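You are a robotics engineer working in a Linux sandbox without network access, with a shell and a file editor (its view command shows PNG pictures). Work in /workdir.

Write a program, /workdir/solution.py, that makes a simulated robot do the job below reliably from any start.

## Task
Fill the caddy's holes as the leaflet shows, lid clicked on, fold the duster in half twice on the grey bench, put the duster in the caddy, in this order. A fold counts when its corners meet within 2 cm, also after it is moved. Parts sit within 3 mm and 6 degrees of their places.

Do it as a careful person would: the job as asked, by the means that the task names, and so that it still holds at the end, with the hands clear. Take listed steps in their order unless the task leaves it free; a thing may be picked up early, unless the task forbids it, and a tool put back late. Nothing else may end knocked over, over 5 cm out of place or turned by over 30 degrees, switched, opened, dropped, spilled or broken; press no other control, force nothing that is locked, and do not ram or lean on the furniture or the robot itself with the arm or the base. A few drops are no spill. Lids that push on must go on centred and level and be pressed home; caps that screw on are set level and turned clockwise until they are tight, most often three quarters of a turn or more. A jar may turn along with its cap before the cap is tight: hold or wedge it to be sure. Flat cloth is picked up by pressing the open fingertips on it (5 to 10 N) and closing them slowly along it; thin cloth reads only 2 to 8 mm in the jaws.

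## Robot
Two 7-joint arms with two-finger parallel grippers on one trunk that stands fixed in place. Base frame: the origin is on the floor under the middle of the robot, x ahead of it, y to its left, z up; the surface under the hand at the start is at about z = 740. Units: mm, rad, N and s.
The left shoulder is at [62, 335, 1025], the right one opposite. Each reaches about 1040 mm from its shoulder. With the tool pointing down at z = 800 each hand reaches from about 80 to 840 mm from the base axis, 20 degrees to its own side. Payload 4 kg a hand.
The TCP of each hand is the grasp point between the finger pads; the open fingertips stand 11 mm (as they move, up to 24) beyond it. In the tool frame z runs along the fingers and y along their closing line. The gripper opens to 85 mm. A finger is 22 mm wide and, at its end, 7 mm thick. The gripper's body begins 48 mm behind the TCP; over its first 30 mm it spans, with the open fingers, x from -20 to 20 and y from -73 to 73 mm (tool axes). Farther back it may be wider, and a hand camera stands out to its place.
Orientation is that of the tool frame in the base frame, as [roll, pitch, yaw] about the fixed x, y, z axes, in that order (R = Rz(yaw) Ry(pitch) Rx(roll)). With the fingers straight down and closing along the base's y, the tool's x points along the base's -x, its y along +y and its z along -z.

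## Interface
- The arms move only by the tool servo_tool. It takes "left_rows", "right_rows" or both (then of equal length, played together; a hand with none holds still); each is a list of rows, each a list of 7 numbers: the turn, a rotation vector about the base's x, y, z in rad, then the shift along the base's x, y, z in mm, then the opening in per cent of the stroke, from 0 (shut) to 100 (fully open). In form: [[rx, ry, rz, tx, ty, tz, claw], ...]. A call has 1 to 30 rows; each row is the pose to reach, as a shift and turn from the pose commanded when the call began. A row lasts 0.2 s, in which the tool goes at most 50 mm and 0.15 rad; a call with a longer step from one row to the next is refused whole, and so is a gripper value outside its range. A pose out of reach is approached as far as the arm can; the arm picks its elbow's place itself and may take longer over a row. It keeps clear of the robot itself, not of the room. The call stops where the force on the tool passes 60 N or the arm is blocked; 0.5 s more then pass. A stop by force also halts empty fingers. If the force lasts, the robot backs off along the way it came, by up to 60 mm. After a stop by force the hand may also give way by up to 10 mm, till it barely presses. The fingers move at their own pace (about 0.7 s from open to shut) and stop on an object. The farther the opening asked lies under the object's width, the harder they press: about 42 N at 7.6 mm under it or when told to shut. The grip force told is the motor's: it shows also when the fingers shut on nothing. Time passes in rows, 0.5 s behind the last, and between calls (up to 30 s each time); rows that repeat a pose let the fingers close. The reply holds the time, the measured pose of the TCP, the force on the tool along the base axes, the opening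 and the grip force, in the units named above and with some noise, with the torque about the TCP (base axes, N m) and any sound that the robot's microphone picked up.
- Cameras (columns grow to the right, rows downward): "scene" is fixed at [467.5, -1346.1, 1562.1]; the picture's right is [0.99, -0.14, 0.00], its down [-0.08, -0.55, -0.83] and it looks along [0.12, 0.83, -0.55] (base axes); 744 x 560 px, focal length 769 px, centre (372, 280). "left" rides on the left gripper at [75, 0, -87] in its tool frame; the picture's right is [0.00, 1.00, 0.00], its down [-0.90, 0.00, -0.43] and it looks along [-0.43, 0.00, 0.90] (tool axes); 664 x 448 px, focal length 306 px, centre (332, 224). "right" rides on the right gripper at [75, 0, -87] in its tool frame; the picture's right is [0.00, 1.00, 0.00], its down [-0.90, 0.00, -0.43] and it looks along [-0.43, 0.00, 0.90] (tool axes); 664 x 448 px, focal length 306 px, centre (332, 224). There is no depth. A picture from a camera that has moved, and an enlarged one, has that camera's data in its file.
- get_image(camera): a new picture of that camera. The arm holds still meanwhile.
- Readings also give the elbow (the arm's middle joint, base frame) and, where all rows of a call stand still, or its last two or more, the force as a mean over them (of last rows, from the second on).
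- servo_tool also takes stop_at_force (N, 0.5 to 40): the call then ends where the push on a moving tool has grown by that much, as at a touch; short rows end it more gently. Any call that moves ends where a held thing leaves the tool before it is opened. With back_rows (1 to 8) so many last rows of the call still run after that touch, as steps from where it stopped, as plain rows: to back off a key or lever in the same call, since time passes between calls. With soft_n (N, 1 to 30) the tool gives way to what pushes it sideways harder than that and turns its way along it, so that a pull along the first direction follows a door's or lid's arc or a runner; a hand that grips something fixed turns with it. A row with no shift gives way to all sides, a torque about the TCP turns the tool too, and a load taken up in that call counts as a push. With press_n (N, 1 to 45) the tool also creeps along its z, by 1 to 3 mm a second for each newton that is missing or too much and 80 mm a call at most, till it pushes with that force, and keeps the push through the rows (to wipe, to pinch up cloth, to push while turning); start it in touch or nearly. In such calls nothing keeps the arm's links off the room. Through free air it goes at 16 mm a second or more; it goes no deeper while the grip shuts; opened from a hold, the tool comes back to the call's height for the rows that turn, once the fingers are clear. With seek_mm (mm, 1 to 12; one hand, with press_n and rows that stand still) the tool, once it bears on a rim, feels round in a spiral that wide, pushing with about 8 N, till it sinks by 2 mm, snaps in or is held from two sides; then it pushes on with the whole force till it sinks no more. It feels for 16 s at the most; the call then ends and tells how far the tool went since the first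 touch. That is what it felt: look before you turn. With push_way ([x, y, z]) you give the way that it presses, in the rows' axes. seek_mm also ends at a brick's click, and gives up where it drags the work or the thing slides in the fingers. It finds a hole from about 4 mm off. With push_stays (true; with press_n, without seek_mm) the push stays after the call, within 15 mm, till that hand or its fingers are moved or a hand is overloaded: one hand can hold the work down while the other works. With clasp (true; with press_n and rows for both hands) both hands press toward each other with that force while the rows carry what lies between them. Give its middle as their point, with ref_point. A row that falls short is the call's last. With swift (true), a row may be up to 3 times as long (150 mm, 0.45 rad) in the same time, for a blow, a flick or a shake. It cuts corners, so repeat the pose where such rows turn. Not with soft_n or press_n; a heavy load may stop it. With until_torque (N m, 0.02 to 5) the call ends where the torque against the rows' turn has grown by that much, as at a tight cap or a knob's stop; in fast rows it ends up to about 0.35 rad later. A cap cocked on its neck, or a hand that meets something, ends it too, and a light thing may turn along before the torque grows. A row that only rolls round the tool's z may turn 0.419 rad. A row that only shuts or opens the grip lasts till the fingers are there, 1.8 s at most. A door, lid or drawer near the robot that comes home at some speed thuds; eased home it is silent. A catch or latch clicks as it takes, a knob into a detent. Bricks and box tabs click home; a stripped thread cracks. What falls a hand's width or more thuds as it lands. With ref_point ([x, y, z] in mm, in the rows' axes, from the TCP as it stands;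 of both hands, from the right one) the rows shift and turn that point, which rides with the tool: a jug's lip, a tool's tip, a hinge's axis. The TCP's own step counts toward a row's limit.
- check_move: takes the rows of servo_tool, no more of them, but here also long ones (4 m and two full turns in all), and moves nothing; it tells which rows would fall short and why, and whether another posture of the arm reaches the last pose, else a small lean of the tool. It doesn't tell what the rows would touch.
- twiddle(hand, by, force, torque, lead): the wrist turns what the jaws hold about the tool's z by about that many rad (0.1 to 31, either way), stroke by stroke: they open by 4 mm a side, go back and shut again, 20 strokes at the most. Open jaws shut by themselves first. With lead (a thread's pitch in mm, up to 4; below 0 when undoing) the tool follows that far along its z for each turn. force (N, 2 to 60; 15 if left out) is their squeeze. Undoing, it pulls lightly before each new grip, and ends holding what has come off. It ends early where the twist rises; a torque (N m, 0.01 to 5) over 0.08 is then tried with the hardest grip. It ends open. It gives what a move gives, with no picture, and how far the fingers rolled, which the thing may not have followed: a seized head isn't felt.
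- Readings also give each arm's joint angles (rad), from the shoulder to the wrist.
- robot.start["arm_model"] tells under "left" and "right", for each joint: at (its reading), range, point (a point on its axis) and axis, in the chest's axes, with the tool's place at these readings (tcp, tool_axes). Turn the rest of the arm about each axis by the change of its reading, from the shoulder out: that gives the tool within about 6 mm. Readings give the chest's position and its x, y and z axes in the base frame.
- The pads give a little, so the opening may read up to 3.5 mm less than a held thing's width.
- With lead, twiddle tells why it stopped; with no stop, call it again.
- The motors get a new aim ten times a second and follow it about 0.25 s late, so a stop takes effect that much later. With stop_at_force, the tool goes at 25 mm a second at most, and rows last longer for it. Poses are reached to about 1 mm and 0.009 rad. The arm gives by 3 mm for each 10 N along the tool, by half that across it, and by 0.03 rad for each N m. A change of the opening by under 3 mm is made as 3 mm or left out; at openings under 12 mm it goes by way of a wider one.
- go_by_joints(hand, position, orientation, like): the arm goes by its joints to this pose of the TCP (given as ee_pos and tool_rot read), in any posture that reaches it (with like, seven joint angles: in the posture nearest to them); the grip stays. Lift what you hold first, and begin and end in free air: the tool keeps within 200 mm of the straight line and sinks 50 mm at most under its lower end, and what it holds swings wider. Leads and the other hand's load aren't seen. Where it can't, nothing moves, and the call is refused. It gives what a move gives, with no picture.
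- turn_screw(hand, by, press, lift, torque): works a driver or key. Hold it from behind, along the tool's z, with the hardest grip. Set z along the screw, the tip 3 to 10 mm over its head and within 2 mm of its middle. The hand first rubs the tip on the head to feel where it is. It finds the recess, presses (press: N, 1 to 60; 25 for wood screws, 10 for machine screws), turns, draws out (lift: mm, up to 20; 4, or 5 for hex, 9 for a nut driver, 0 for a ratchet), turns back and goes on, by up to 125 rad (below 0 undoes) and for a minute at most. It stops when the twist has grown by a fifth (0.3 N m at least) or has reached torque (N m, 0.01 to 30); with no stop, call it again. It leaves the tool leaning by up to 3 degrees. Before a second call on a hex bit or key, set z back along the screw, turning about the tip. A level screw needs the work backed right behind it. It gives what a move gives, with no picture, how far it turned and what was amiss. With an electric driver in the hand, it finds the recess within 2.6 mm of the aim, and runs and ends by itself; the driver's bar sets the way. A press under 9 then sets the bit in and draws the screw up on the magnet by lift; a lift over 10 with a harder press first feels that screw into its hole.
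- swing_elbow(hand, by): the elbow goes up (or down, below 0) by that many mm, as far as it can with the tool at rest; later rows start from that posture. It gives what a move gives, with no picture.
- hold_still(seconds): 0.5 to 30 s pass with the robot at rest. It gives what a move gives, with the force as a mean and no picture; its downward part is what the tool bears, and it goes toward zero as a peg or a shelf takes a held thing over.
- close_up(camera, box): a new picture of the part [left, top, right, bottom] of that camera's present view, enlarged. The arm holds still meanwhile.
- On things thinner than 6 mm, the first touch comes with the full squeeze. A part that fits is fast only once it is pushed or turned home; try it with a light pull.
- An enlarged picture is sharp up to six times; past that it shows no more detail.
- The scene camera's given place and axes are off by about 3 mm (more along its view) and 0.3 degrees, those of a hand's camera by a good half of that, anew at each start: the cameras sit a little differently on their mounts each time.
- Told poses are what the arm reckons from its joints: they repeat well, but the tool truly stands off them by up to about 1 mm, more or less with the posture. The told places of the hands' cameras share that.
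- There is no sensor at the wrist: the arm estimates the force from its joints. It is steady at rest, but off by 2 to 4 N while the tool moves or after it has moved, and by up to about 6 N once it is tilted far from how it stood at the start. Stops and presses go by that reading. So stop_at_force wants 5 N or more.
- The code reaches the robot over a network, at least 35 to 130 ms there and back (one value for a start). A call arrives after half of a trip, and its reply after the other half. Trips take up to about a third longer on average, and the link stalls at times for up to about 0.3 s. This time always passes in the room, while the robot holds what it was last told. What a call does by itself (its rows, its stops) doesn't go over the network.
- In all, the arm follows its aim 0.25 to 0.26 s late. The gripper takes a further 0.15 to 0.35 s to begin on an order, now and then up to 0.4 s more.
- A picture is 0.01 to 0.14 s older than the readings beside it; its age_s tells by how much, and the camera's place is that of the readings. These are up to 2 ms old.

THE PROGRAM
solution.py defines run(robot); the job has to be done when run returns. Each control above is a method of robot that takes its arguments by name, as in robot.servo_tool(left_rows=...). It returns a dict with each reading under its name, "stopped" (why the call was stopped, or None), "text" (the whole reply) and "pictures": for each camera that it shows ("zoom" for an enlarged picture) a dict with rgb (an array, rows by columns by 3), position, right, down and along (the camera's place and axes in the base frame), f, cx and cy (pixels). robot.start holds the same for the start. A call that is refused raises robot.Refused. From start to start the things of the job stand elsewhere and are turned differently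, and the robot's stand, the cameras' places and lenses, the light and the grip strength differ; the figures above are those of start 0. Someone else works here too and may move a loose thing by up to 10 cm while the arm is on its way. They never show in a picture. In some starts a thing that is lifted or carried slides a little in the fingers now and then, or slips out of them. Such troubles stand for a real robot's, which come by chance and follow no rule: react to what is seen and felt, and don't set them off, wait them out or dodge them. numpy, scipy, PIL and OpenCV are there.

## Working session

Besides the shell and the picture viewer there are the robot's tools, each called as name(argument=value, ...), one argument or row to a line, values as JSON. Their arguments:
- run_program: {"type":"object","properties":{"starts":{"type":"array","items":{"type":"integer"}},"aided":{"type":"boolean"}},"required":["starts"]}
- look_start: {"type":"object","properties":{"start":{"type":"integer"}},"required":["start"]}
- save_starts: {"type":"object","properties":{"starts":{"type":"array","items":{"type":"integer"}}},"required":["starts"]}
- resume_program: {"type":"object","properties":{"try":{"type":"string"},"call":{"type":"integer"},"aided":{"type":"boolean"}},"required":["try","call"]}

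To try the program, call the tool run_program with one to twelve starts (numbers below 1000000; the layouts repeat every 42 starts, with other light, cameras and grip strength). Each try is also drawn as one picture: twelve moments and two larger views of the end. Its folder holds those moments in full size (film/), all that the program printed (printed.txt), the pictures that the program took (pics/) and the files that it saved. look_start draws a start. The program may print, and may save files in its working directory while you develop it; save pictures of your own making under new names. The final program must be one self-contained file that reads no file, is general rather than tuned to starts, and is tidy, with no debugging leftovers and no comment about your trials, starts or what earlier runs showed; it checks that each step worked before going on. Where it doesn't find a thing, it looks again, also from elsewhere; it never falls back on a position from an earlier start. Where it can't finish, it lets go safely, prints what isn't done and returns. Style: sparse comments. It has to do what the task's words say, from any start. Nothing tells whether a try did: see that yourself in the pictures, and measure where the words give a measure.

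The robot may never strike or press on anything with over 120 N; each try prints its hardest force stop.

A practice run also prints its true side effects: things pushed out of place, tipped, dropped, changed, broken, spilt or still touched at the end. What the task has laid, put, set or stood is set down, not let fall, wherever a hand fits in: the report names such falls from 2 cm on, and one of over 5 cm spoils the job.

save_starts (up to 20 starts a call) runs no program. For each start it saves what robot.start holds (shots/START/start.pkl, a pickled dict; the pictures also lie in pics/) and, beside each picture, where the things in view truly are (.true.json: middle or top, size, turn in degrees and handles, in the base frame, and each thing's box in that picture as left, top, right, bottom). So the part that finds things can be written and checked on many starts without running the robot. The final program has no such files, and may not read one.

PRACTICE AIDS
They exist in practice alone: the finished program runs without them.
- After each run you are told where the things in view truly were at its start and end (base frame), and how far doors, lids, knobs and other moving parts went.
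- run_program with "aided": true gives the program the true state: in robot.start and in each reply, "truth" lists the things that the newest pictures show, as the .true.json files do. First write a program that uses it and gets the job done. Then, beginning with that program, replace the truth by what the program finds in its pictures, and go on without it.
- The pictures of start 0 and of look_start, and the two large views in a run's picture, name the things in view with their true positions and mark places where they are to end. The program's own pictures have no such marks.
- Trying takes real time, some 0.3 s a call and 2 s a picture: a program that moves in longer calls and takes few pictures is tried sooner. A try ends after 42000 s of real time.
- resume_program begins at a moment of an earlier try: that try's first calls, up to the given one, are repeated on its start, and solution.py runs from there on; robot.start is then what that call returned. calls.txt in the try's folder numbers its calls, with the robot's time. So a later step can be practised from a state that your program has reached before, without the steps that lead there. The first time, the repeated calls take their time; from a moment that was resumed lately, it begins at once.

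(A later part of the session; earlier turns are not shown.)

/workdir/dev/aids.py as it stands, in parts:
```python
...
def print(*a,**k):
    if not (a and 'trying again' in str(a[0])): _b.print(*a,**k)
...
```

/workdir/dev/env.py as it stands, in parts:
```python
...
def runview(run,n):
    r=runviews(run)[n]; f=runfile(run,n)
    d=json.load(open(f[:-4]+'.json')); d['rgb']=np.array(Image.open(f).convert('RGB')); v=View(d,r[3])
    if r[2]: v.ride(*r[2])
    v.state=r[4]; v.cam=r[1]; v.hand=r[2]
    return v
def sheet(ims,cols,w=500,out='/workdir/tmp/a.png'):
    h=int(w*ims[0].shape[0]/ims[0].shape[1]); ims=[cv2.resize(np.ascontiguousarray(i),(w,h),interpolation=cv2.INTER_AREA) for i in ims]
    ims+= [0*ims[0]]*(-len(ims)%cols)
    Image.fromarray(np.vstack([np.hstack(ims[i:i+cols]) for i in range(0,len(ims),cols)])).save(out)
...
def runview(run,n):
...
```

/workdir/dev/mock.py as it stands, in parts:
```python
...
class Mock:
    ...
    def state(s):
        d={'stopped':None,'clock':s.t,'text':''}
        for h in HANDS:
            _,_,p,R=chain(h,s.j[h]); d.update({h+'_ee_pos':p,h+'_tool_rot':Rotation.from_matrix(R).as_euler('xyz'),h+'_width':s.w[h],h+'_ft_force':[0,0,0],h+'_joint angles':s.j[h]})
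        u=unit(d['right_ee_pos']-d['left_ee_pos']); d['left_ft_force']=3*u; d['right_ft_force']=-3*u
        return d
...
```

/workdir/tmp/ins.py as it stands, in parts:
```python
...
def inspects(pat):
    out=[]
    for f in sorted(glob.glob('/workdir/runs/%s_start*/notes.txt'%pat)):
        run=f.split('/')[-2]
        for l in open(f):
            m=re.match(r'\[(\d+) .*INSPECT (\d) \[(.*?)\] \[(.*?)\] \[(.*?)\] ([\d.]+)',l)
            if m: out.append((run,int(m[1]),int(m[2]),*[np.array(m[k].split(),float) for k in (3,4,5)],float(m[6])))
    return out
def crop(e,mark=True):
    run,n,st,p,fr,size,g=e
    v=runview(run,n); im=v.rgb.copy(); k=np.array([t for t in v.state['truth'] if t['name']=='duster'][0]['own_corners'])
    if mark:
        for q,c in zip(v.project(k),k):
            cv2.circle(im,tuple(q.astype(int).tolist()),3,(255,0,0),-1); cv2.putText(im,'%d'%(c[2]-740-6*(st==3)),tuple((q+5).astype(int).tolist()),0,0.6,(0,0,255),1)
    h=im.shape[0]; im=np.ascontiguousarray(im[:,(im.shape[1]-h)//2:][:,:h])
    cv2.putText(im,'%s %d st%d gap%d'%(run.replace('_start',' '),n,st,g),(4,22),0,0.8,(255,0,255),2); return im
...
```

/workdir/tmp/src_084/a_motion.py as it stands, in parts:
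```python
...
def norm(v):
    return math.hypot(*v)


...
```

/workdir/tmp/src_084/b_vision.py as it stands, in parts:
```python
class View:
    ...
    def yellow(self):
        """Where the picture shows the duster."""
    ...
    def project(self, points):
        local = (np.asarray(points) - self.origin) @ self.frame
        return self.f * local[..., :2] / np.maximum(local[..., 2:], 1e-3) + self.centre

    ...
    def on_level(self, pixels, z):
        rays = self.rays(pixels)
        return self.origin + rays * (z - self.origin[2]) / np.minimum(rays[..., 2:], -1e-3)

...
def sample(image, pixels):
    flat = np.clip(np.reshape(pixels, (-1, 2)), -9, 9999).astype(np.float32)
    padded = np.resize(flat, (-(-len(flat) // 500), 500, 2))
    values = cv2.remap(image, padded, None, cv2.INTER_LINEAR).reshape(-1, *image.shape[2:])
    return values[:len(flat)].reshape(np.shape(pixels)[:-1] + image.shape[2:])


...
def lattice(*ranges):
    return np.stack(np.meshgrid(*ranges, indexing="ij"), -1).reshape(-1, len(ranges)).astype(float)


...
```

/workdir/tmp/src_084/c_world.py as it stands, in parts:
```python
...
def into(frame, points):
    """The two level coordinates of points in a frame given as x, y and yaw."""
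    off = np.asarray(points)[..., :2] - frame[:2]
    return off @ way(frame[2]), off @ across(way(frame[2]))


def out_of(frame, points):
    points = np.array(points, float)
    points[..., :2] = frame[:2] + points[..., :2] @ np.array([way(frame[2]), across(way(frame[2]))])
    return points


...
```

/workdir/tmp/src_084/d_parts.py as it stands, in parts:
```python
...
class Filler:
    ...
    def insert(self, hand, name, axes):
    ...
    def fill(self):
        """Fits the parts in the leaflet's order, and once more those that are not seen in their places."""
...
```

View /workdir/tmp/a.png

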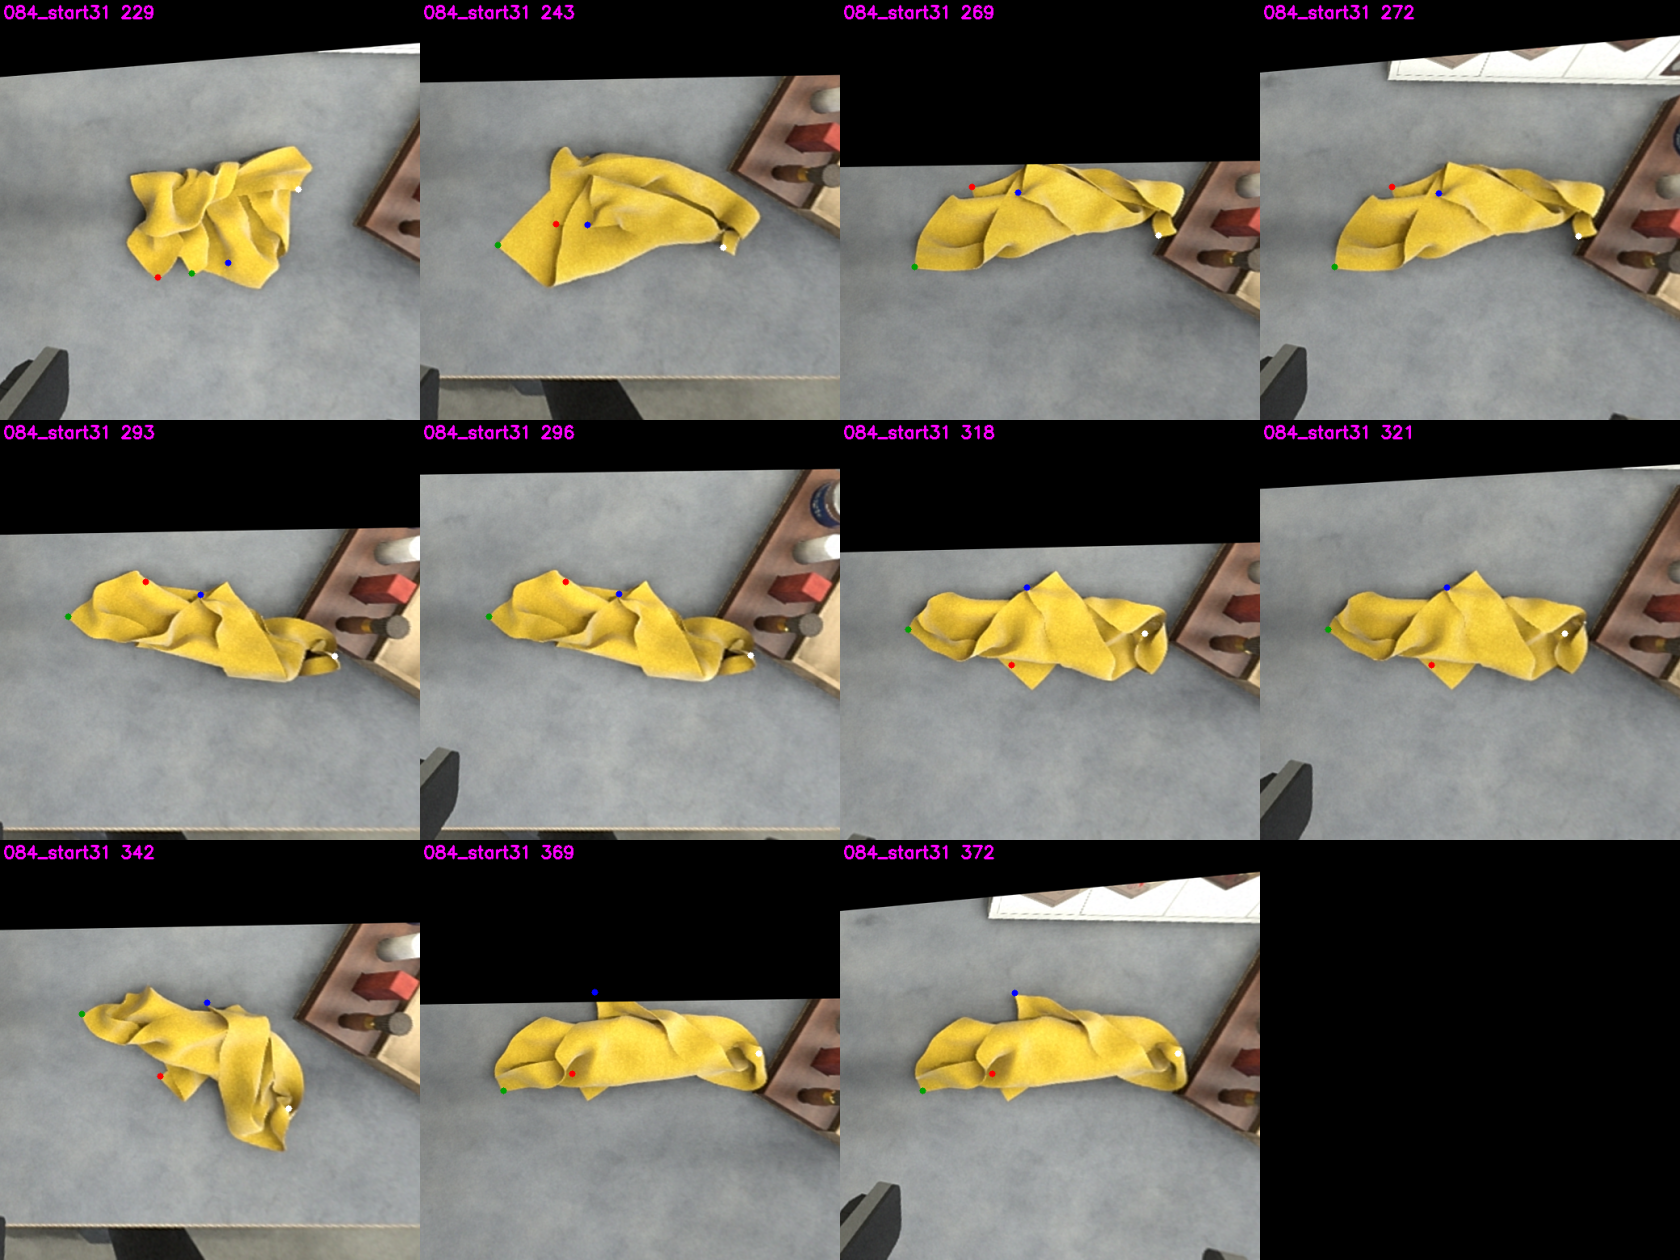

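```bash
cd /workdir && cat > tmp/v2.py <<'EOF'
import sys; sys.path.insert(0,'/workdir/tmp')
from ins import *
ev=[e for e in inspects('084') if e[2]>1 or e[6]>10]
print(len(ev)); sheet([crop(e) for e in ev[:30]],6,300)
EOF
python3 tmp/v2.py
```

```text
30
```

View /workdir/tmp/a.png

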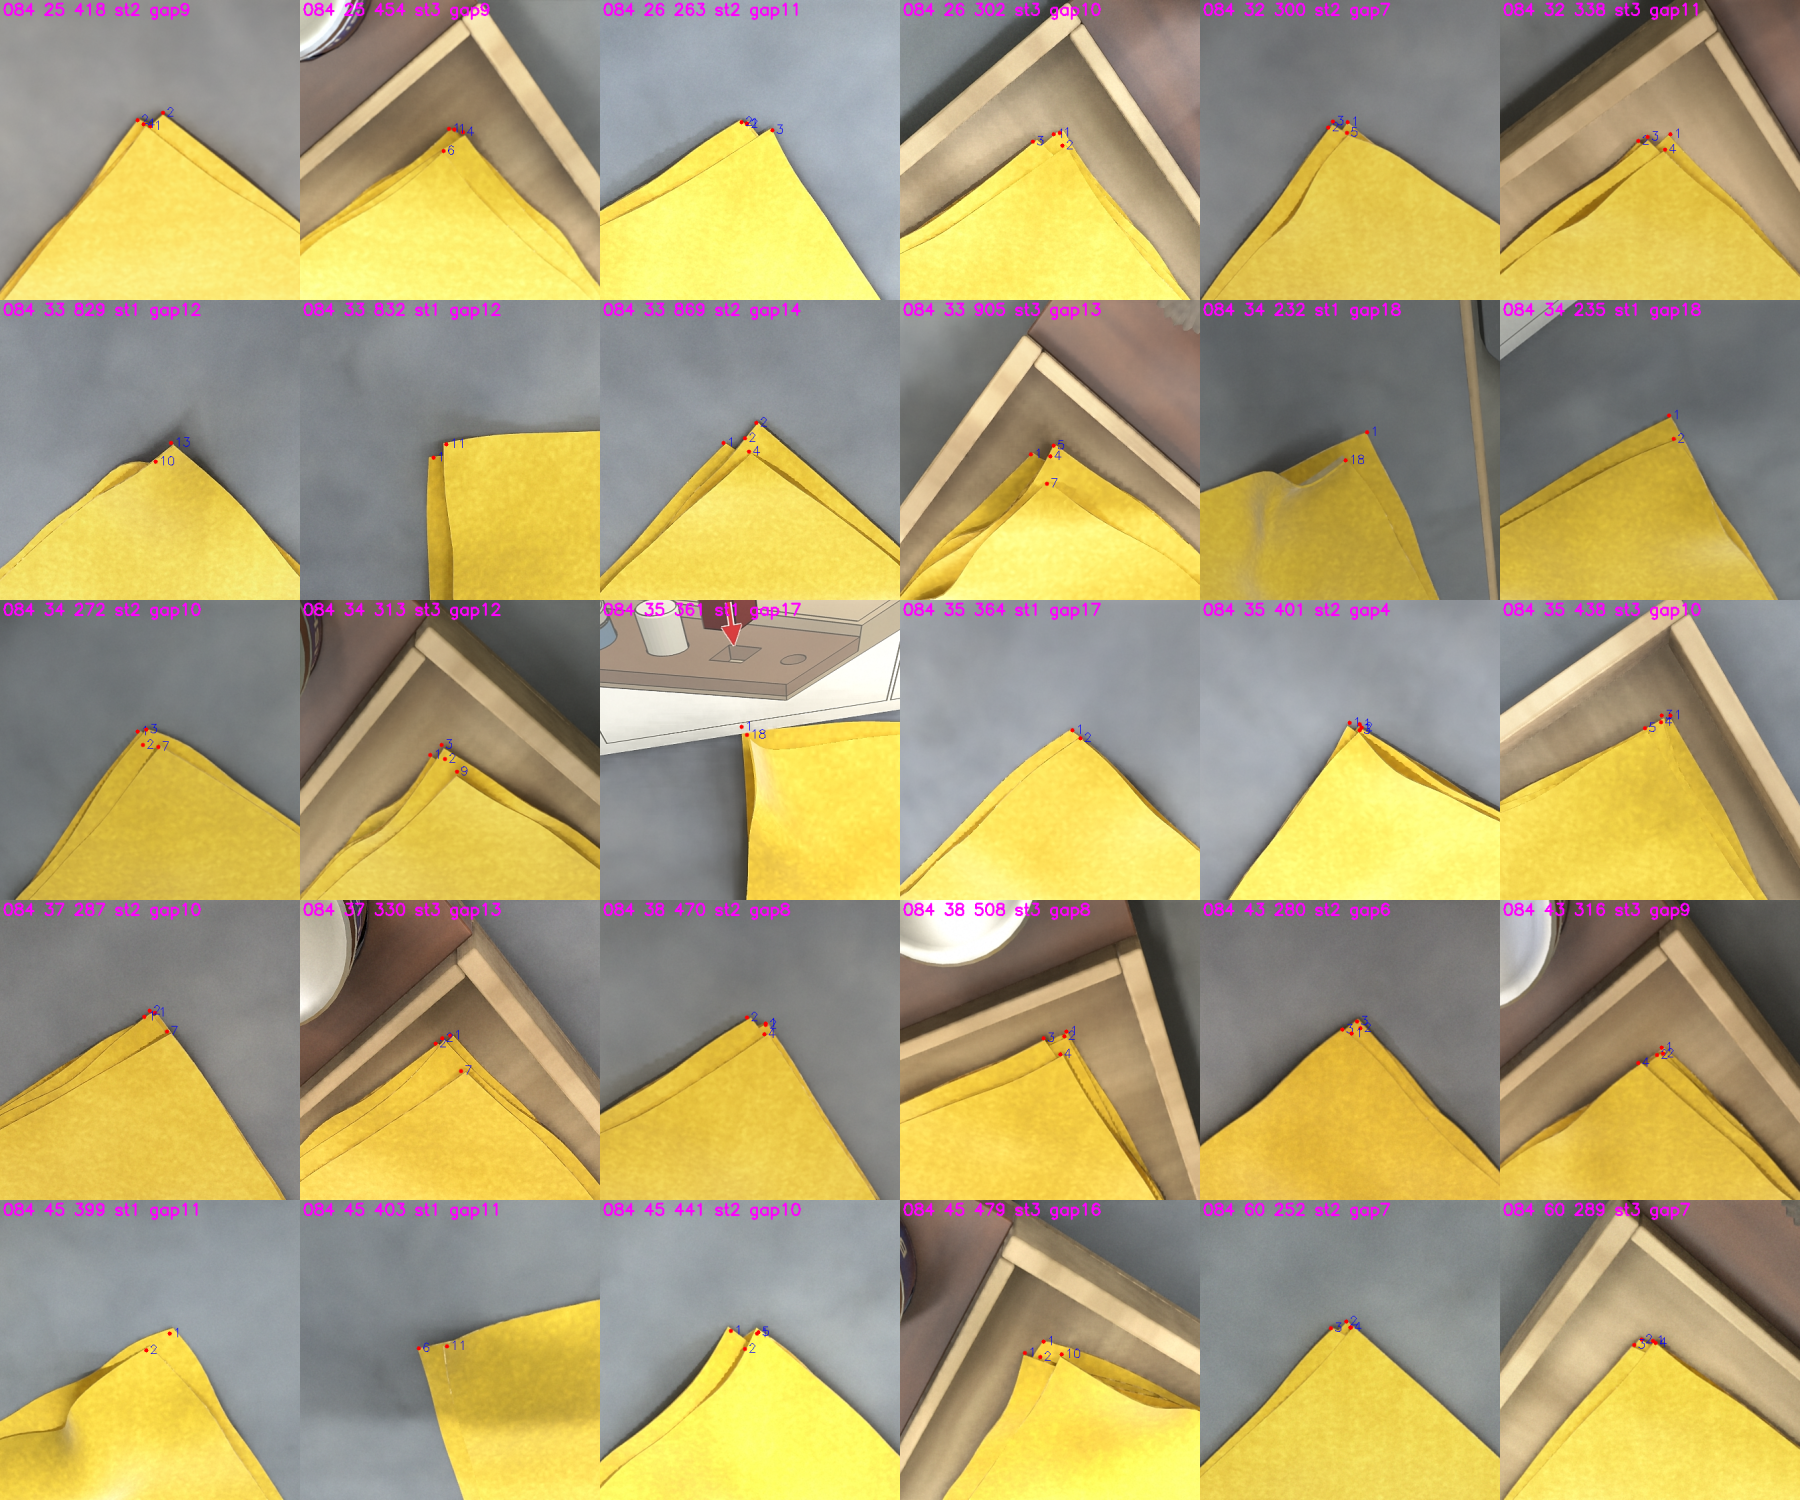

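```bash
cd /workdir && sed -n 1,135p src/b_vision.py && grep -n "def overlook" -A22 src/c_world.py && grep -n "def peer" -A16 src/a_motion.py && grep -n "def picture" -A8 src/c_world.py
```

```text
class View:
    """A picture with its camera. Its tones are log red/green, blue/green and brightness against the bench."""

    def __init__(self, picture, cast=None):
        self.rgb = np.ascontiguousarray(picture["rgb"], np.uint8)
        self.origin = np.array(picture["position"], float)
        self.frame = np.array([picture["right"], picture["down"], picture["along"]], float).T
        self.f = float(picture["f"])
        self.centre = np.array([picture["cx"], picture["cy"]], float) - 0.5
        self.size = np.array(self.rgb.shape[1::-1])
        self.open = np.ones(self.rgb.shape[:2], np.float32)
        self.log = np.log(self.rgb.astype(np.float32) + 8)
        self.tensors = {}
        self.balance(cast)

    def balance(self, cast, bench=None):
        red, green, blue = cv2.split(cv2.GaussianBlur(self.log, (0, 0), 0.8))
        tones = np.dstack([red - green, blue - green, green])
        low, high = bench or ((400, -600), (800, 500))
        pixels = np.dstack(np.meshgrid(np.arange(0, self.size[0], 6), np.arange(0, self.size[1], 6)))
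        ground = self.on_level(pixels, BENCH_Z)[..., :2]
        some = tones[::6, ::6]
        grey = np.all(np.abs(some[..., :2] - (0 if cast is None else cast)) < (0.14 if cast is None else 0.06), -1)
        grey &= some[..., 2] > 4.2
        chosen = grey & np.all((ground > low) & (ground < high), -1)
        if chosen.sum() < 100:
            chosen = grey if grey.sum() >= 100 else np.ones_like(grey)
        usual = np.median(some[chosen], 0)
        self.cast = usual[:2] if cast is None else cast
        self.tones = tones - np.float32([*self.cast, usual[2]])

    def ride(self, pos, axes, width, offset):
        """Corrects the place of a hand's camera and blanks out its own fingers."""
        self.origin = self.origin + axes @ offset
        half, tip = width / 2, fingertip(width)
        boxes = [((-12, 12), (half - 1, half + 10), (tip - 40, tip + 1)),
                 ((-12, 12), (half, half + 16), (tip - 45, tip - 6)),
                 ((-19, 19), (half + 2, half + 36), (tip - 62, tip - 37)),
                 ((-20, 20), (0, 75), (-70, -47))]
        for box, side in itertools.product(boxes, (1, -1)):
            self.blank(pos + (lattice(*box) * [1, side, 1]) @ axes.T)

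    def blank(self, points):
        """Leaves out the part of the picture that a convex thing with these points covers."""
        pixels = np.clip(self.project(points), -5000, 5000).astype(np.int32)
        self.open = cv2.fillConvexPoly(self.open.copy(), cv2.convexHull(pixels), 0.0)

    def without(self, things, heap=()):
        """This view with these things left out, and the yellow that reaches these places on the bench."""
        view = copy.copy(self)
        if len(heap):
            labels = cv2.connectedComponents(cv2.dilate(self.yellow().astype(np.uint8), np.ones((3, 3))))[1]
            pixels = self.project(np.c_[heap, np.full(len(heap), BENCH_Z + 14)])
            columns, rows = pixels[np.all((pixels > 0) & (pixels < self.size - 1), 1)].astype(int).T
            view.open = self.open * ~(np.isin(labels, labels[rows, columns]) & (labels > 0))
        for points in things:
            if np.all((points - self.origin) @ self.frame[:, 2] > 5):
                view.blank(points)
        return view

    def yellow(self):
        """Where the picture shows the duster."""
        red, blue, light = cv2.split(self.tones)
        sure = (blue < -0.6) & (red < 0.4) & (light > -0.9) & (self.open > 0)
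        likely = (blue < -0.33 - 0.3 * np.maximum(red - 0.1, 0)) & (red < 0.42)
        count, labels = cv2.connectedComponents(likely.astype(np.uint8), connectivity=4)
        votes = np.bincount(labels[sure], minlength=count)
        return likely & (votes > max(30, 0.03 * votes.max()))[labels]

    def project(self, points):
        local = (np.asarray(points) - self.origin) @ self.frame
        return self.f * local[..., :2] / np.maximum(local[..., 2:], 1e-3) + self.centre

    def rays(self, pixels):
        flat = (np.asarray(pixels, float) - self.centre) / self.f
        return np.concatenate([flat, np.ones_like(flat[..., :1])], -1) @ self.frame.T

    def on_level(self, pixels, z):
        rays = self.rays(pixels)
        return self.origin + rays * (z - self.origin[2]) / np.minimum(rays[..., 2:], -1e-3)

    def scale(self, point):
        """Pixels to a millimetre at this point."""
        return self.f / max((np.asarray(point) - self.origin) @ self.frame[:, 2], 30.0)

    def shows(self, points):
        return sample(self.open, self.project(points)) > 0.9

    def tensor(self, blur):
        step = max(0, round(2 * math.log2(max(blur, 0.1) / 0.8)))
        if step not in self.tensors:
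            blur = 0.8 * 2 ** (step / 2)
            fine = max(0.7, blur / 2)
            smooth = cv2.GaussianBlur(self.log, (0, 0), fine)
            gx, gy = (cv2.Sobel(smooth, cv2.CV_32F, i, 1 - i, scale=0.125) for i in (1, 0))
            products = np.dstack([(a * b).mean(2) for a, b in ((gx, gx), (gx, gy), (gy, gy))])
            self.tensors[step] = cv2.GaussianBlur(products, (0, 0), blur) * 9 * math.hypot(fine, 0.8) * blur
        return self.tensors[step]


def sample(image, pixels):
    flat = np.clip(np.reshape(pixels, (-1, 2)), -9, 9999).astype(np.float32)
    padded = np.resize(flat, (-(-len(flat) // 500), 500, 2))
    values = cv2.remap(image, padded, None, cv2.INTER_LINEAR).reshape(-1, *image.shape[2:])
    return values[:len(flat)].reshape(np.shape(pixels)[:-1] + image.shape[2:])


TONES = {
    "red": ((0.55, -0.35, -1.5), (1.0, 0.05, 0.0)),
    "white": ((-0.04, -0.07, 0.3), (0.05, 0.04, 1.5)),
    "pale": ((-0.03, -0.14, 0.0), (0.06, 0.03, 1.5)),
    "cream": ((-0.02, -0.25, 0.25), (0.1, -0.04, 1.5)),
    "blue": ((-1.2, 0.15, -1.5), (-0.1, 0.9, 0.1)),
    "bristle": ((0.05, -0.24, -1.4), (0.16, -0.07, 0.0)),
    "brass": ((0.1, -0.9, -1.2), (0.3, -0.4, 0.4)),
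    "handle": ((0.19, -0.4, -1.5), (0.5, -0.1, -0.1)),
    "steel": ((-0.03, -0.13, -0.4), (0.06, 0.04, 1.5)),
    "tray": ((0.08, -0.33, -0.3), (0.19, -0.19, 0.7)),
    "block": ((0.14, -0.26, -0.7), (0.42, -0.03, 0.1)),
    "bench": ((-0.04, -0.03, -0.5), (0.02, 0.08, 0.25)),
}


def likeness(tones, low, high):
    outside = np.maximum(np.maximum(low - tones, tones - high), 0) / np.float32([0.04, 0.04, 0.15])
    return np.exp(-0.5 * (outside ** 2).sum(-1))


class Shape:
    """The edges and coloured spots of a thing, in a frame at the middle of its foot."""

    def __init__(self, profile=()):
        self.profile = np.array(profile, float)
        self.edges = np.zeros((0, 4, 3))
        self.spots = np.zeros((0, 4, 3))
252:    def overlook(self, point, height=420.0, unlike=(), slant=(0, 0)):
253-        point = at(point, BENCH_Z)
254-        hand = nearer_hand(point)
255-        if abs(self.rig.pos(OTHER[hand])[1] - point[1]) < 330:
256-            self.park(OTHER[hand])
257-        self.travel(hand, *self.viewpoint(hand, point, height, unlike, slant), claw=STROKE)
258-        return self.picture(hand)
259-
260-    def picture(self, camera):
261-        view = self.rig.look(camera)
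262-        view.balance(self.rig.cast.get(camera), self.bench_box())
263-        corners = lattice(*[(-0.9, 0.9)] * 3)
264-        balls = np.concatenate([self.arm_balls(hand) for hand in HANDS if hand != camera])
265-        return view.without([ball[:3] + ball[3] * corners for ball in balls])
266-
267-    def bench_box(self):
268-        return self.bench[:2] - BENCH_HALF, self.bench[:2] + [60, BENCH_HALF[1]]
269-
270-    def survey(self):
271-        """Finds the bench, the leaflet and the caddy, and returns views of the bench."""
272-        rig = self.rig
273-        first = [rig.view_of(camera, rig.robot.start["pictures"][camera]) for camera in HANDS]
274-        views = []
292:    def peer(self, hand, point, radius):
293-        """An enlarged picture from a hand of what lies round a point."""
294-        local = CAMERA_AXES.T @ (self.axes(hand).T @ (point - self.pos(hand)) - CAMERA_AT)
295-        lens = self.lens[hand]
296-        half = np.minimum(lens.size / lens.size[1] * max(radius * lens.f / local[2], 40), lens.size / 2)
297-        middle = np.clip(lens.f * local[:2] / local[2] + lens.centre, half, lens.size - half)
298-        return self.look(hand, [*(middle - half), *(middle + half)])
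299-
300-    def unwind(self, hand, pos, axes, posture=None):
301-        """Goes to a pose by the joints, into a posture or else with the elbow up."""
302-        posture = plain_posture(hand, pos, axes) if posture is None else posture
303-        self.call("go_by_joints", hand=hand, position=[float(p) for p in pos], like=posture.tolist(),
304-                  orientation=[float(a) for a in Rotation.from_matrix(axes).as_euler("xyz")])
305-
306-    def is_at(self, hand, pos, axes, within=6.0):
307-        return norm(self.pos(hand) - pos) < within and Rotation.from_matrix(self.axes(hand) @ axes.T).magnitude() < 0.05
308-
260:    def picture(self, camera):
261-        view = self.rig.look(camera)
262-        view.balance(self.rig.cast.get(camera), self.bench_box())
263-        corners = lattice(*[(-0.9, 0.9)] * 3)
264-        balls = np.concatenate([self.arm_balls(hand) for hand in HANDS if hand != camera])
265-        return view.without([ball[:3] + ball[3] * corners for ball in balls])
266-
267-    def bench_box(self):
268-        return self.bench[:2] - BENCH_HALF, self.bench[:2] + [60, BENCH_HALF[1]]
```

```bash
cd /workdir && cat > tmp/v3.py <<'EOF'
import sys; sys.path.insert(0,'/workdir/tmp')
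from ins import *
DBG={}
def corner_gap(view, corner, z):
    steps = np.arange(-30, 60, 0.25)
    places = out_of(corner + [0, 0, 0.75 * math.pi], lattice(steps, steps, [z])).reshape(len(steps), -1, 3)
    pixels = view.project(places)
    cloth = cv2.GaussianBlur(sample(view.yellow().astype(np.float32), pixels), (0, 0), 2) > 0.5
    smooth = cv2.GaussianBlur(sample(view.log[..., 1], pixels), (0, 0), 0.7)
    gx, gy = np.gradient(smooth)
    xx, xy, yy = (cv2.GaussianBlur(a, (0, 0), 3) for a in (gx * gx, gx * gy, gy * gy))
    strong, weak = (np.sqrt(np.maximum(xx + yy + sign * np.hypot(xx - yy, 2 * xy), 0) / 2) for sign in (1, -1))
    noise=np.median(weak[cloth])
    seams = strong - weak > TH * noise + 0.0005
    plain = cv2.distanceTransform((cloth & ~seams).astype(np.uint8), cv2.DIST_L2, 5) > 12
    labels = cv2.connectedComponents(plain.astype(np.uint8))[1]
    top = labels == np.argmax(np.bincount(labels[plain]))
    tips=[]
    p=steps[np.argwhere(top)]; tips.append(p[p.sum(1).argmin()]-4)
    p=steps[np.argwhere(cloth)]
    for a in (0.3,0.785,1.27): tips.append(p[(p@way(a)).argmin()])
    tips=np.array(tips)
    DBG.update(locals())
    return np.linalg.norm(tips[:,None]-tips,axis=2).max()
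TH=float(sys.argv[1])
ims=[];R=[]
for e in inspects(sys.argv[2]):
    run,n,st,p,fr,size,g=e; v=runview(run,n)
    su,sv=np.sign(into(fr,p)); K=out_of(fr,size/2*(su,sv)); c=at(K,fr[2]+math.atan2(sv,su)); z=CLOTH_Z+6*(st==3)
    est=corner_gap(v,c,z); D=DBG
    kk=np.array([t for t in v.state['truth'] if t['name']=='duster'][0]['own_corners']); kk=kk[np.linalg.norm(kk[:,:2]-K,axis=1)<80]
    q=np.array(into(c+[0,0,.75*math.pi],v.on_level(v.project(kk),z))).T
    tr=np.linalg.norm(q[:,None]-q,axis=2).max(); R.append((est,tr,np.linalg.norm(kk[:,None]-kk,axis=2).max()))
    im=sample(v.rgb,D['pixels']).copy(); im[D['seams']&D['cloth']]=(0,0,0); im[D['top']]=im[D['top']]//2+np.uint8([0,127,0])
    for a in q: cv2.circle(im,tuple(((a[::-1]+30)*4).astype(int).tolist()),3,(255,0,0),-1)
    for a in D['tips']: cv2.circle(im,tuple(((a[::-1]+30)*4).astype(int).tolist()),6,(0,255,255),1)
    cv2.putText(im,'%s s%d est%d tr%d n%.1f'%(run[-2:],st,est,tr,1000*D['noise']),(4,24),0,.8,(255,0,255),2); ims.append(im)
R=np.array(R); print(np.round(R).astype(int).tolist()); print((R[:,0]-R[:,1]).mean(),(R[:,0]-R[:,1]).std())
sheet(ims[:48],8,240)
EOF
python3 tmp/v3.py 1.5 084
```

```text
[[3, 8, 8], [6, 5, 5], [10, 9, 9], [6, 10, 9], [6, 7, 6], [2, 1, 1], [12, 12, 11], [11, 11, 11], [7, 7, 7], [6, 6, 6], [9, 7, 7], [12, 12, 12], [23, 9, 10], [9, 7, 12], [13, 14, 14], [15, 14, 13], [14, 13, 19], [9, 8, 8], [11, 9, 10], [13, 12, 13], [12, 4, 17], [11, 4, 4], [5, 5, 5], [4, 10, 11], [6, 4, 5], [3, 2, 2], [12, 10, 10], [16, 14, 13], [2, 1, 1], [3, 1, 1], [11, 9, 8], [11, 9, 8], [2, 4, 5], [3, 3, 7], [6, 6, 6], [11, 10, 10], [11, 11, 10], [10, 10, 12], [13, 10, 11], [14, 13, 16], [3, 4, 4], [2, 2, 2], [8, 7, 7], [6, 8, 8]]
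0.9397077972727087 2.9628068011067885
```

View /workdir/tmp/a.png

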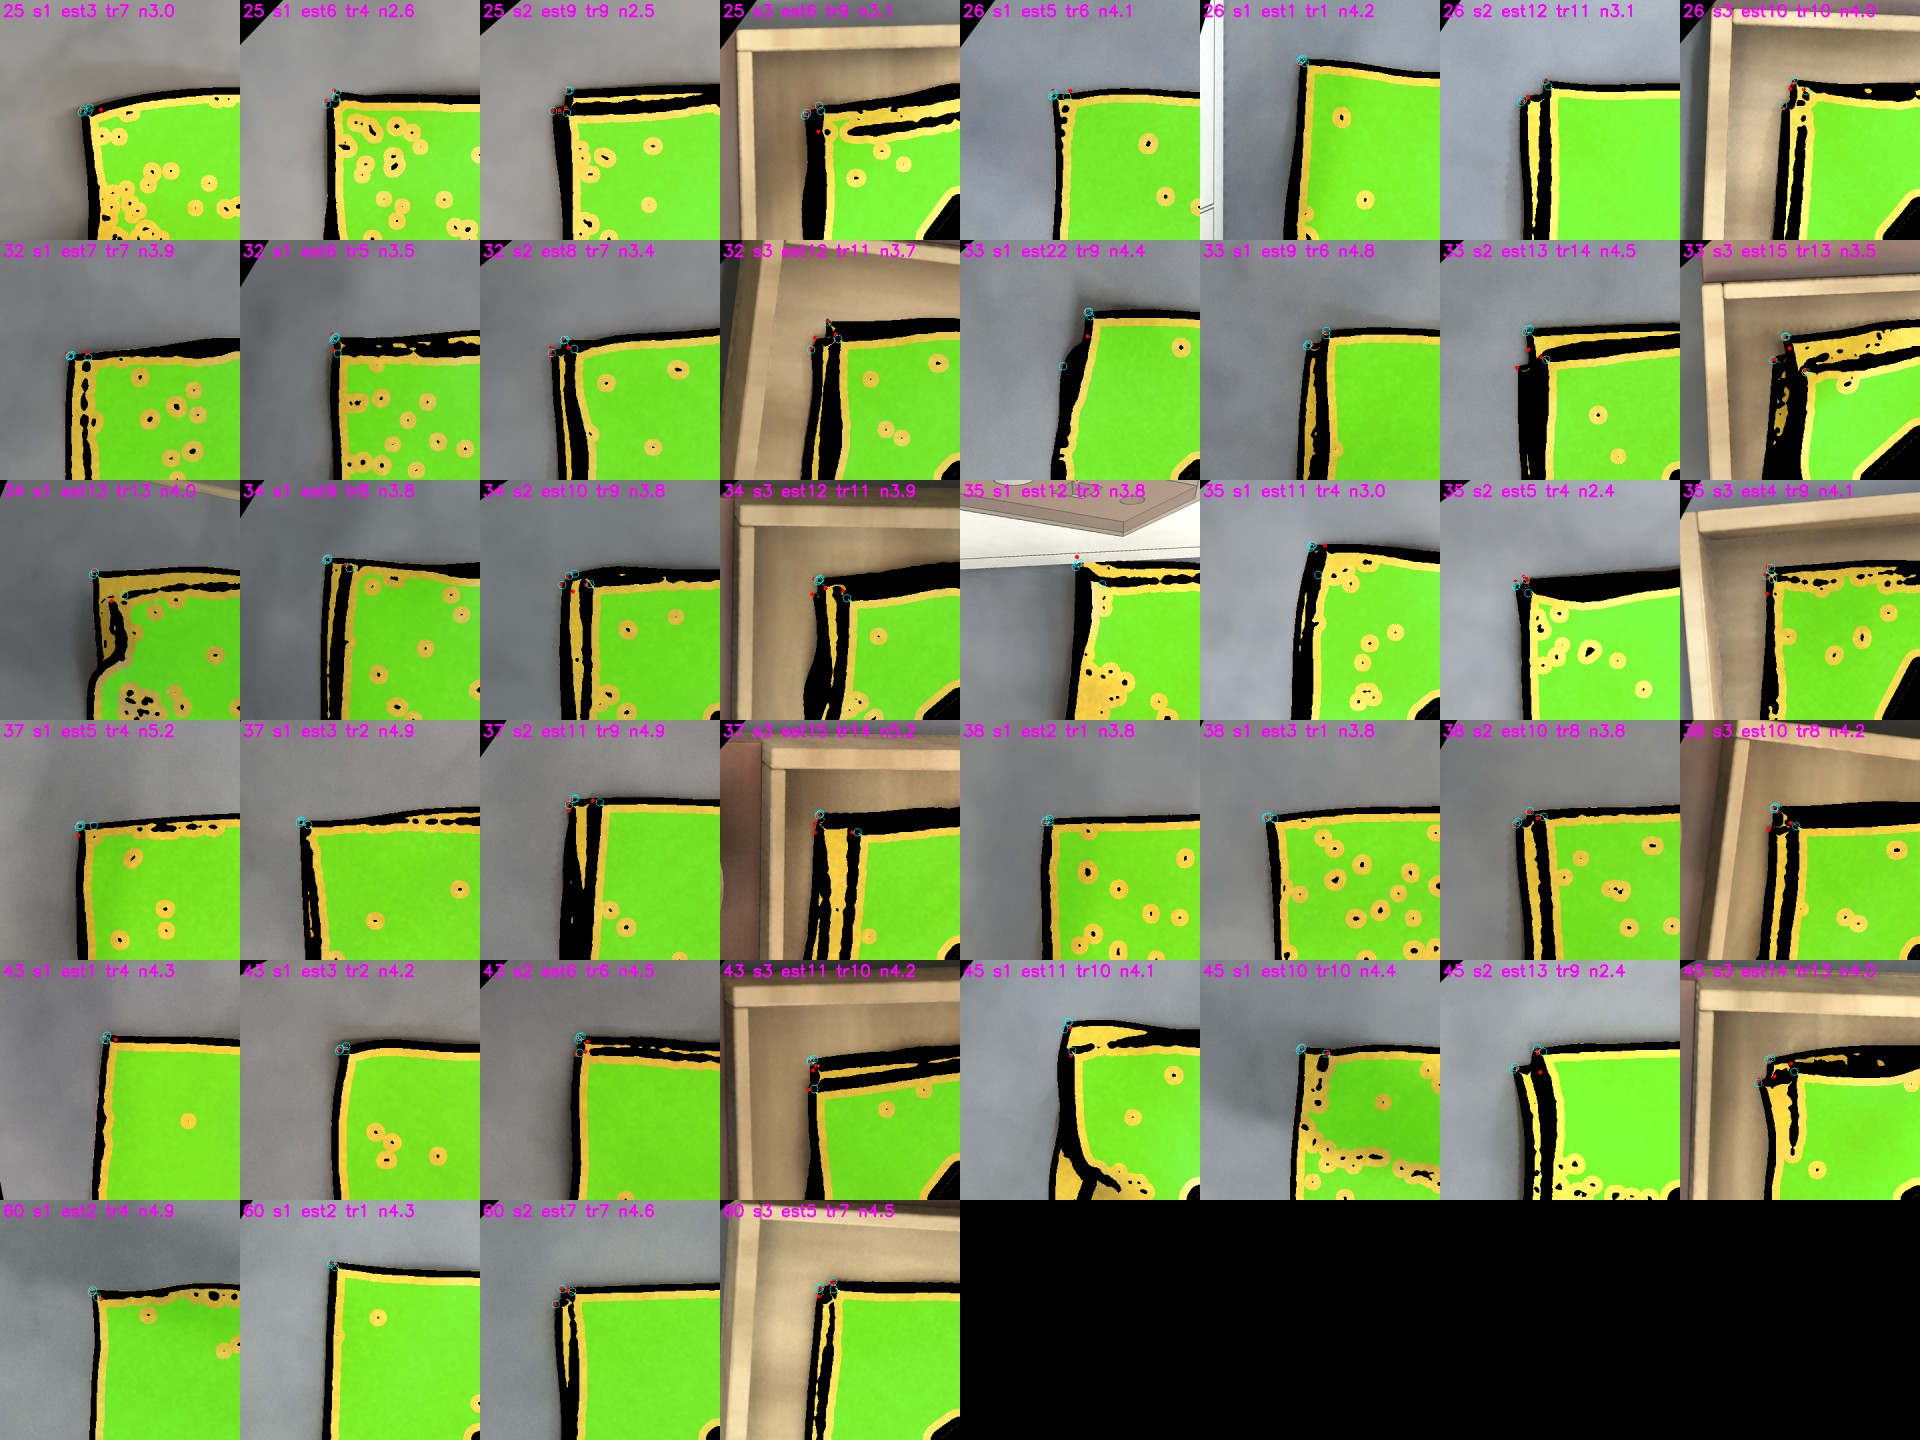

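```bash
cd /workdir && python3 - <<'EOF'
s=open('tmp/v3.py').read()
s=s.replace("""    plain = cv2""","""    _, marks, sizes, _ = cv2.connectedComponentsWithStats(seams.astype(np.uint8))
    seams &= sizes[marks, cv2.CC_STAT_AREA] > 20
    plain = cv2""")
s=s.replace("""    for a in (0.3,0.785,1.27): tips.append(p[(p@way(a)).argmin()])""","""    fill=cv2.GaussianBlur(cloth.astype(np.float32),(0,0),9)[cloth]
    for a in (0.25,0.785,1.32):
        i=(p@way(a)).argmin()
        if fill[i]<0.41 or a==0.785: tips.append(p[i])""")
open('tmp/v3.py','w').write(s)
EOF
python3 tmp/v3.py 1.5 084;python3 tmp/v3.py 1.3 084; grep -h "NEAT [123]" runs/0{77,79,82,84}_start*/notes.txt | cut -d']' -f2- | sort -k2,2 -k8,8n | awk '{printf "%s %s %s %s %d | ", $2,$3,$4,$5,$8} NR%5==0{print ""}'
```

```text
[[3, 8, 8], [6, 5, 5], [10, 9, 9], [6, 10, 9], [6, 7, 6], [2, 1, 1], [12, 12, 11], [11, 11, 11], [7, 7, 7], [6, 6, 6], [9, 7, 7], [8, 12, 12], [2, 9, 10], [9, 7, 12], [13, 14, 14], [15, 14, 13], [14, 13, 19], [9, 8, 8], [9, 9, 10], [13, 12, 13], [8, 4, 17], [11, 4, 4], [5, 5, 5], [4, 10, 11], [2, 4, 5], [3, 2, 2], [12, 10, 10], [16, 14, 13], [2, 1, 1], [3, 1, 1], [11, 9, 8], [11, 9, 8], [2, 4, 5], [2, 3, 7], [6, 6, 6], [11, 10, 10], [11, 11, 10], [10, 10, 12], [13, 10, 11], [14, 13, 16], [3, 4, 4], [2, 2, 2], [4, 7, 7], [6, 8, 8]]
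-0.012176049580964864 2.5899587849441015
[[12, 8, 8], [6, 5, 5], [10, 9, 9], [9, 10, 9], [6, 7, 6], [2, 1, 1], [12, 12, 11], [11, 11, 11], [7, 7, 7], [6, 6, 6], [9, 7, 7], [8, 12, 12], [2, 9, 10], [9, 7, 12], [13, 14, 14], [17, 14, 13], [14, 13, 19], [9, 8, 8], [9, 9, 10], [13, 12, 13], [12, 4, 17], [12, 4, 4], [5, 5, 5], [4, 10, 11], [6, 4, 5], [3, 2, 2], [12, 10, 10], [16, 14, 13], [2, 1, 1], [4, 1, 1], [11, 9, 8], [11, 9, 8], [2, 4, 5], [2, 3, 7], [6, 6, 6], [11, 10, 10], [11, 11, 10], [10, 10, 12], [13, 10, 11], [14, 13, 16], [3, 4, 4], [2, 2, 2], [4, 7, 7], [6, 8, 8]]
0.547329411038896 2.7057597863001592
1 [324.2 158. ] 0 | 1 [324.6 140. ] 0 | 1 [319. 157.7] 0.97 1 | 1 [318.6 159.1] 0.96 4 | 1 [318.3 158.1] 0.98 5 | 
1 [318.4 160.1] 0.97 5 | 1 [319.7 156.5] 0.97 5 | 1 [314.6 158.4] 0.97 5 | 1 [320.2 158.1] 0.96 6 | 1 [322.2 158.6] 0.95 6 | 
1 [323.2 159.6] 0.94 6 | 1 [317.5 159.3] 0.96 6 | 1 [324.7 157.4] 0.96 6 | 1 [321.4 158.2] 0.97 6 | 1 [319.5 161.2] 0.96 7 | 
1 [319.4 159.5] 0.97 9 | 1 [318.6 158.3] 0.95 9 | 1 [321.6 158.1] 0.96 10 | 1 [318.1 158.6] 0.97 10 | 1 [320.2 157.6] 0.96 11 | 
1 [318.9 157.1] 0.97 12 | 1 [320.3 157.9] 0.96 12 | 1 [318.2 157.5] 0.96 14 | 1 [320.2 159.1] 0.96 15 | 1 [322.5 159.5] 0.95 17 | 
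1 [320.2 159.4] 0.94 18 | 1 [317.3 158.1] 0.95 18 | 1 [319.4 160.8] 0.90 21 | 2 [161.9 171. ] 0 | 2 [161. 158.6] 0.97 4 | 
2 [159.6 160.4] 0.97 6 | 2 [162.1 162.2] 0.97 6 | 2 [159.5 161.8] 0.97 7 | 2 [161.5 160.9] 0.97 7 | 2 [163.8 157.5] 0.97 7 | 
2 [161. 157.8] 0.98 8 | 2 [159.9 161.3] 0.97 9 | 2 [162.5 159.5] 0.97 9 | 2 [160.7 160.1] 0.97 9 | 2 [160.6 163.9] 0.96 10 | 
2 [158.9 158.8] 0.98 10 | 2 [161.2 163.2] 0.95 10 | 2 [161.7 159.4] 0.96 10 | 2 [159.6 162.1] 0.96 10 | 2 [161. 162.5] 0.96 10 | 
2 [161.6 162.4] 0.97 11 | 2 [159. 161.] 0.97 12 | 2 [160.1 165.1] 0.96 13 | 2 [163.5 160.7] 0.97 14 | 2 [159. 160.8] 0.96 15 | 
2 [161.1 160.9] 0.97 21 | 2 [159.7 173.4] 0.92 27 | 3 [163.1 160. ] 0 | 3 [173.8 161. ] 0 | 3 [198.5 175. ] 0 | 
3 [160.7 162.3] 0.97 7 | 3 [160.4 162.7] 0.96 8 | 3 [159.3 160.4] 0.97 9 | 3 [162. 161.] 0.94 10 | 3 [160.1 158.8] 0.98 10 | 
3 [165.6 158.8] 0.96 11 | 3 [163.7 159.5] 0.97 11 | 3 [162.6 161.3] 0.97 12 | 3 [163.3 159.4] 0.97 12 | 3 [161.3 158.7] 0.95 13 | 
3 [160.2 159.1] 0.97 13 | 3 [164.2 161.6] 0.95 13 | 3 [159. 161.1] 0.97 14 | 3 [161.2 161.6] 0.97 16 | 3 [161.9 166.4] 0.94 17 | 
3 [169.8 157.8] 0.93 24 | 3 [161.8 160.2] 0.96 27 | 3 [162.6 159.3] 0.85 28 | 
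```

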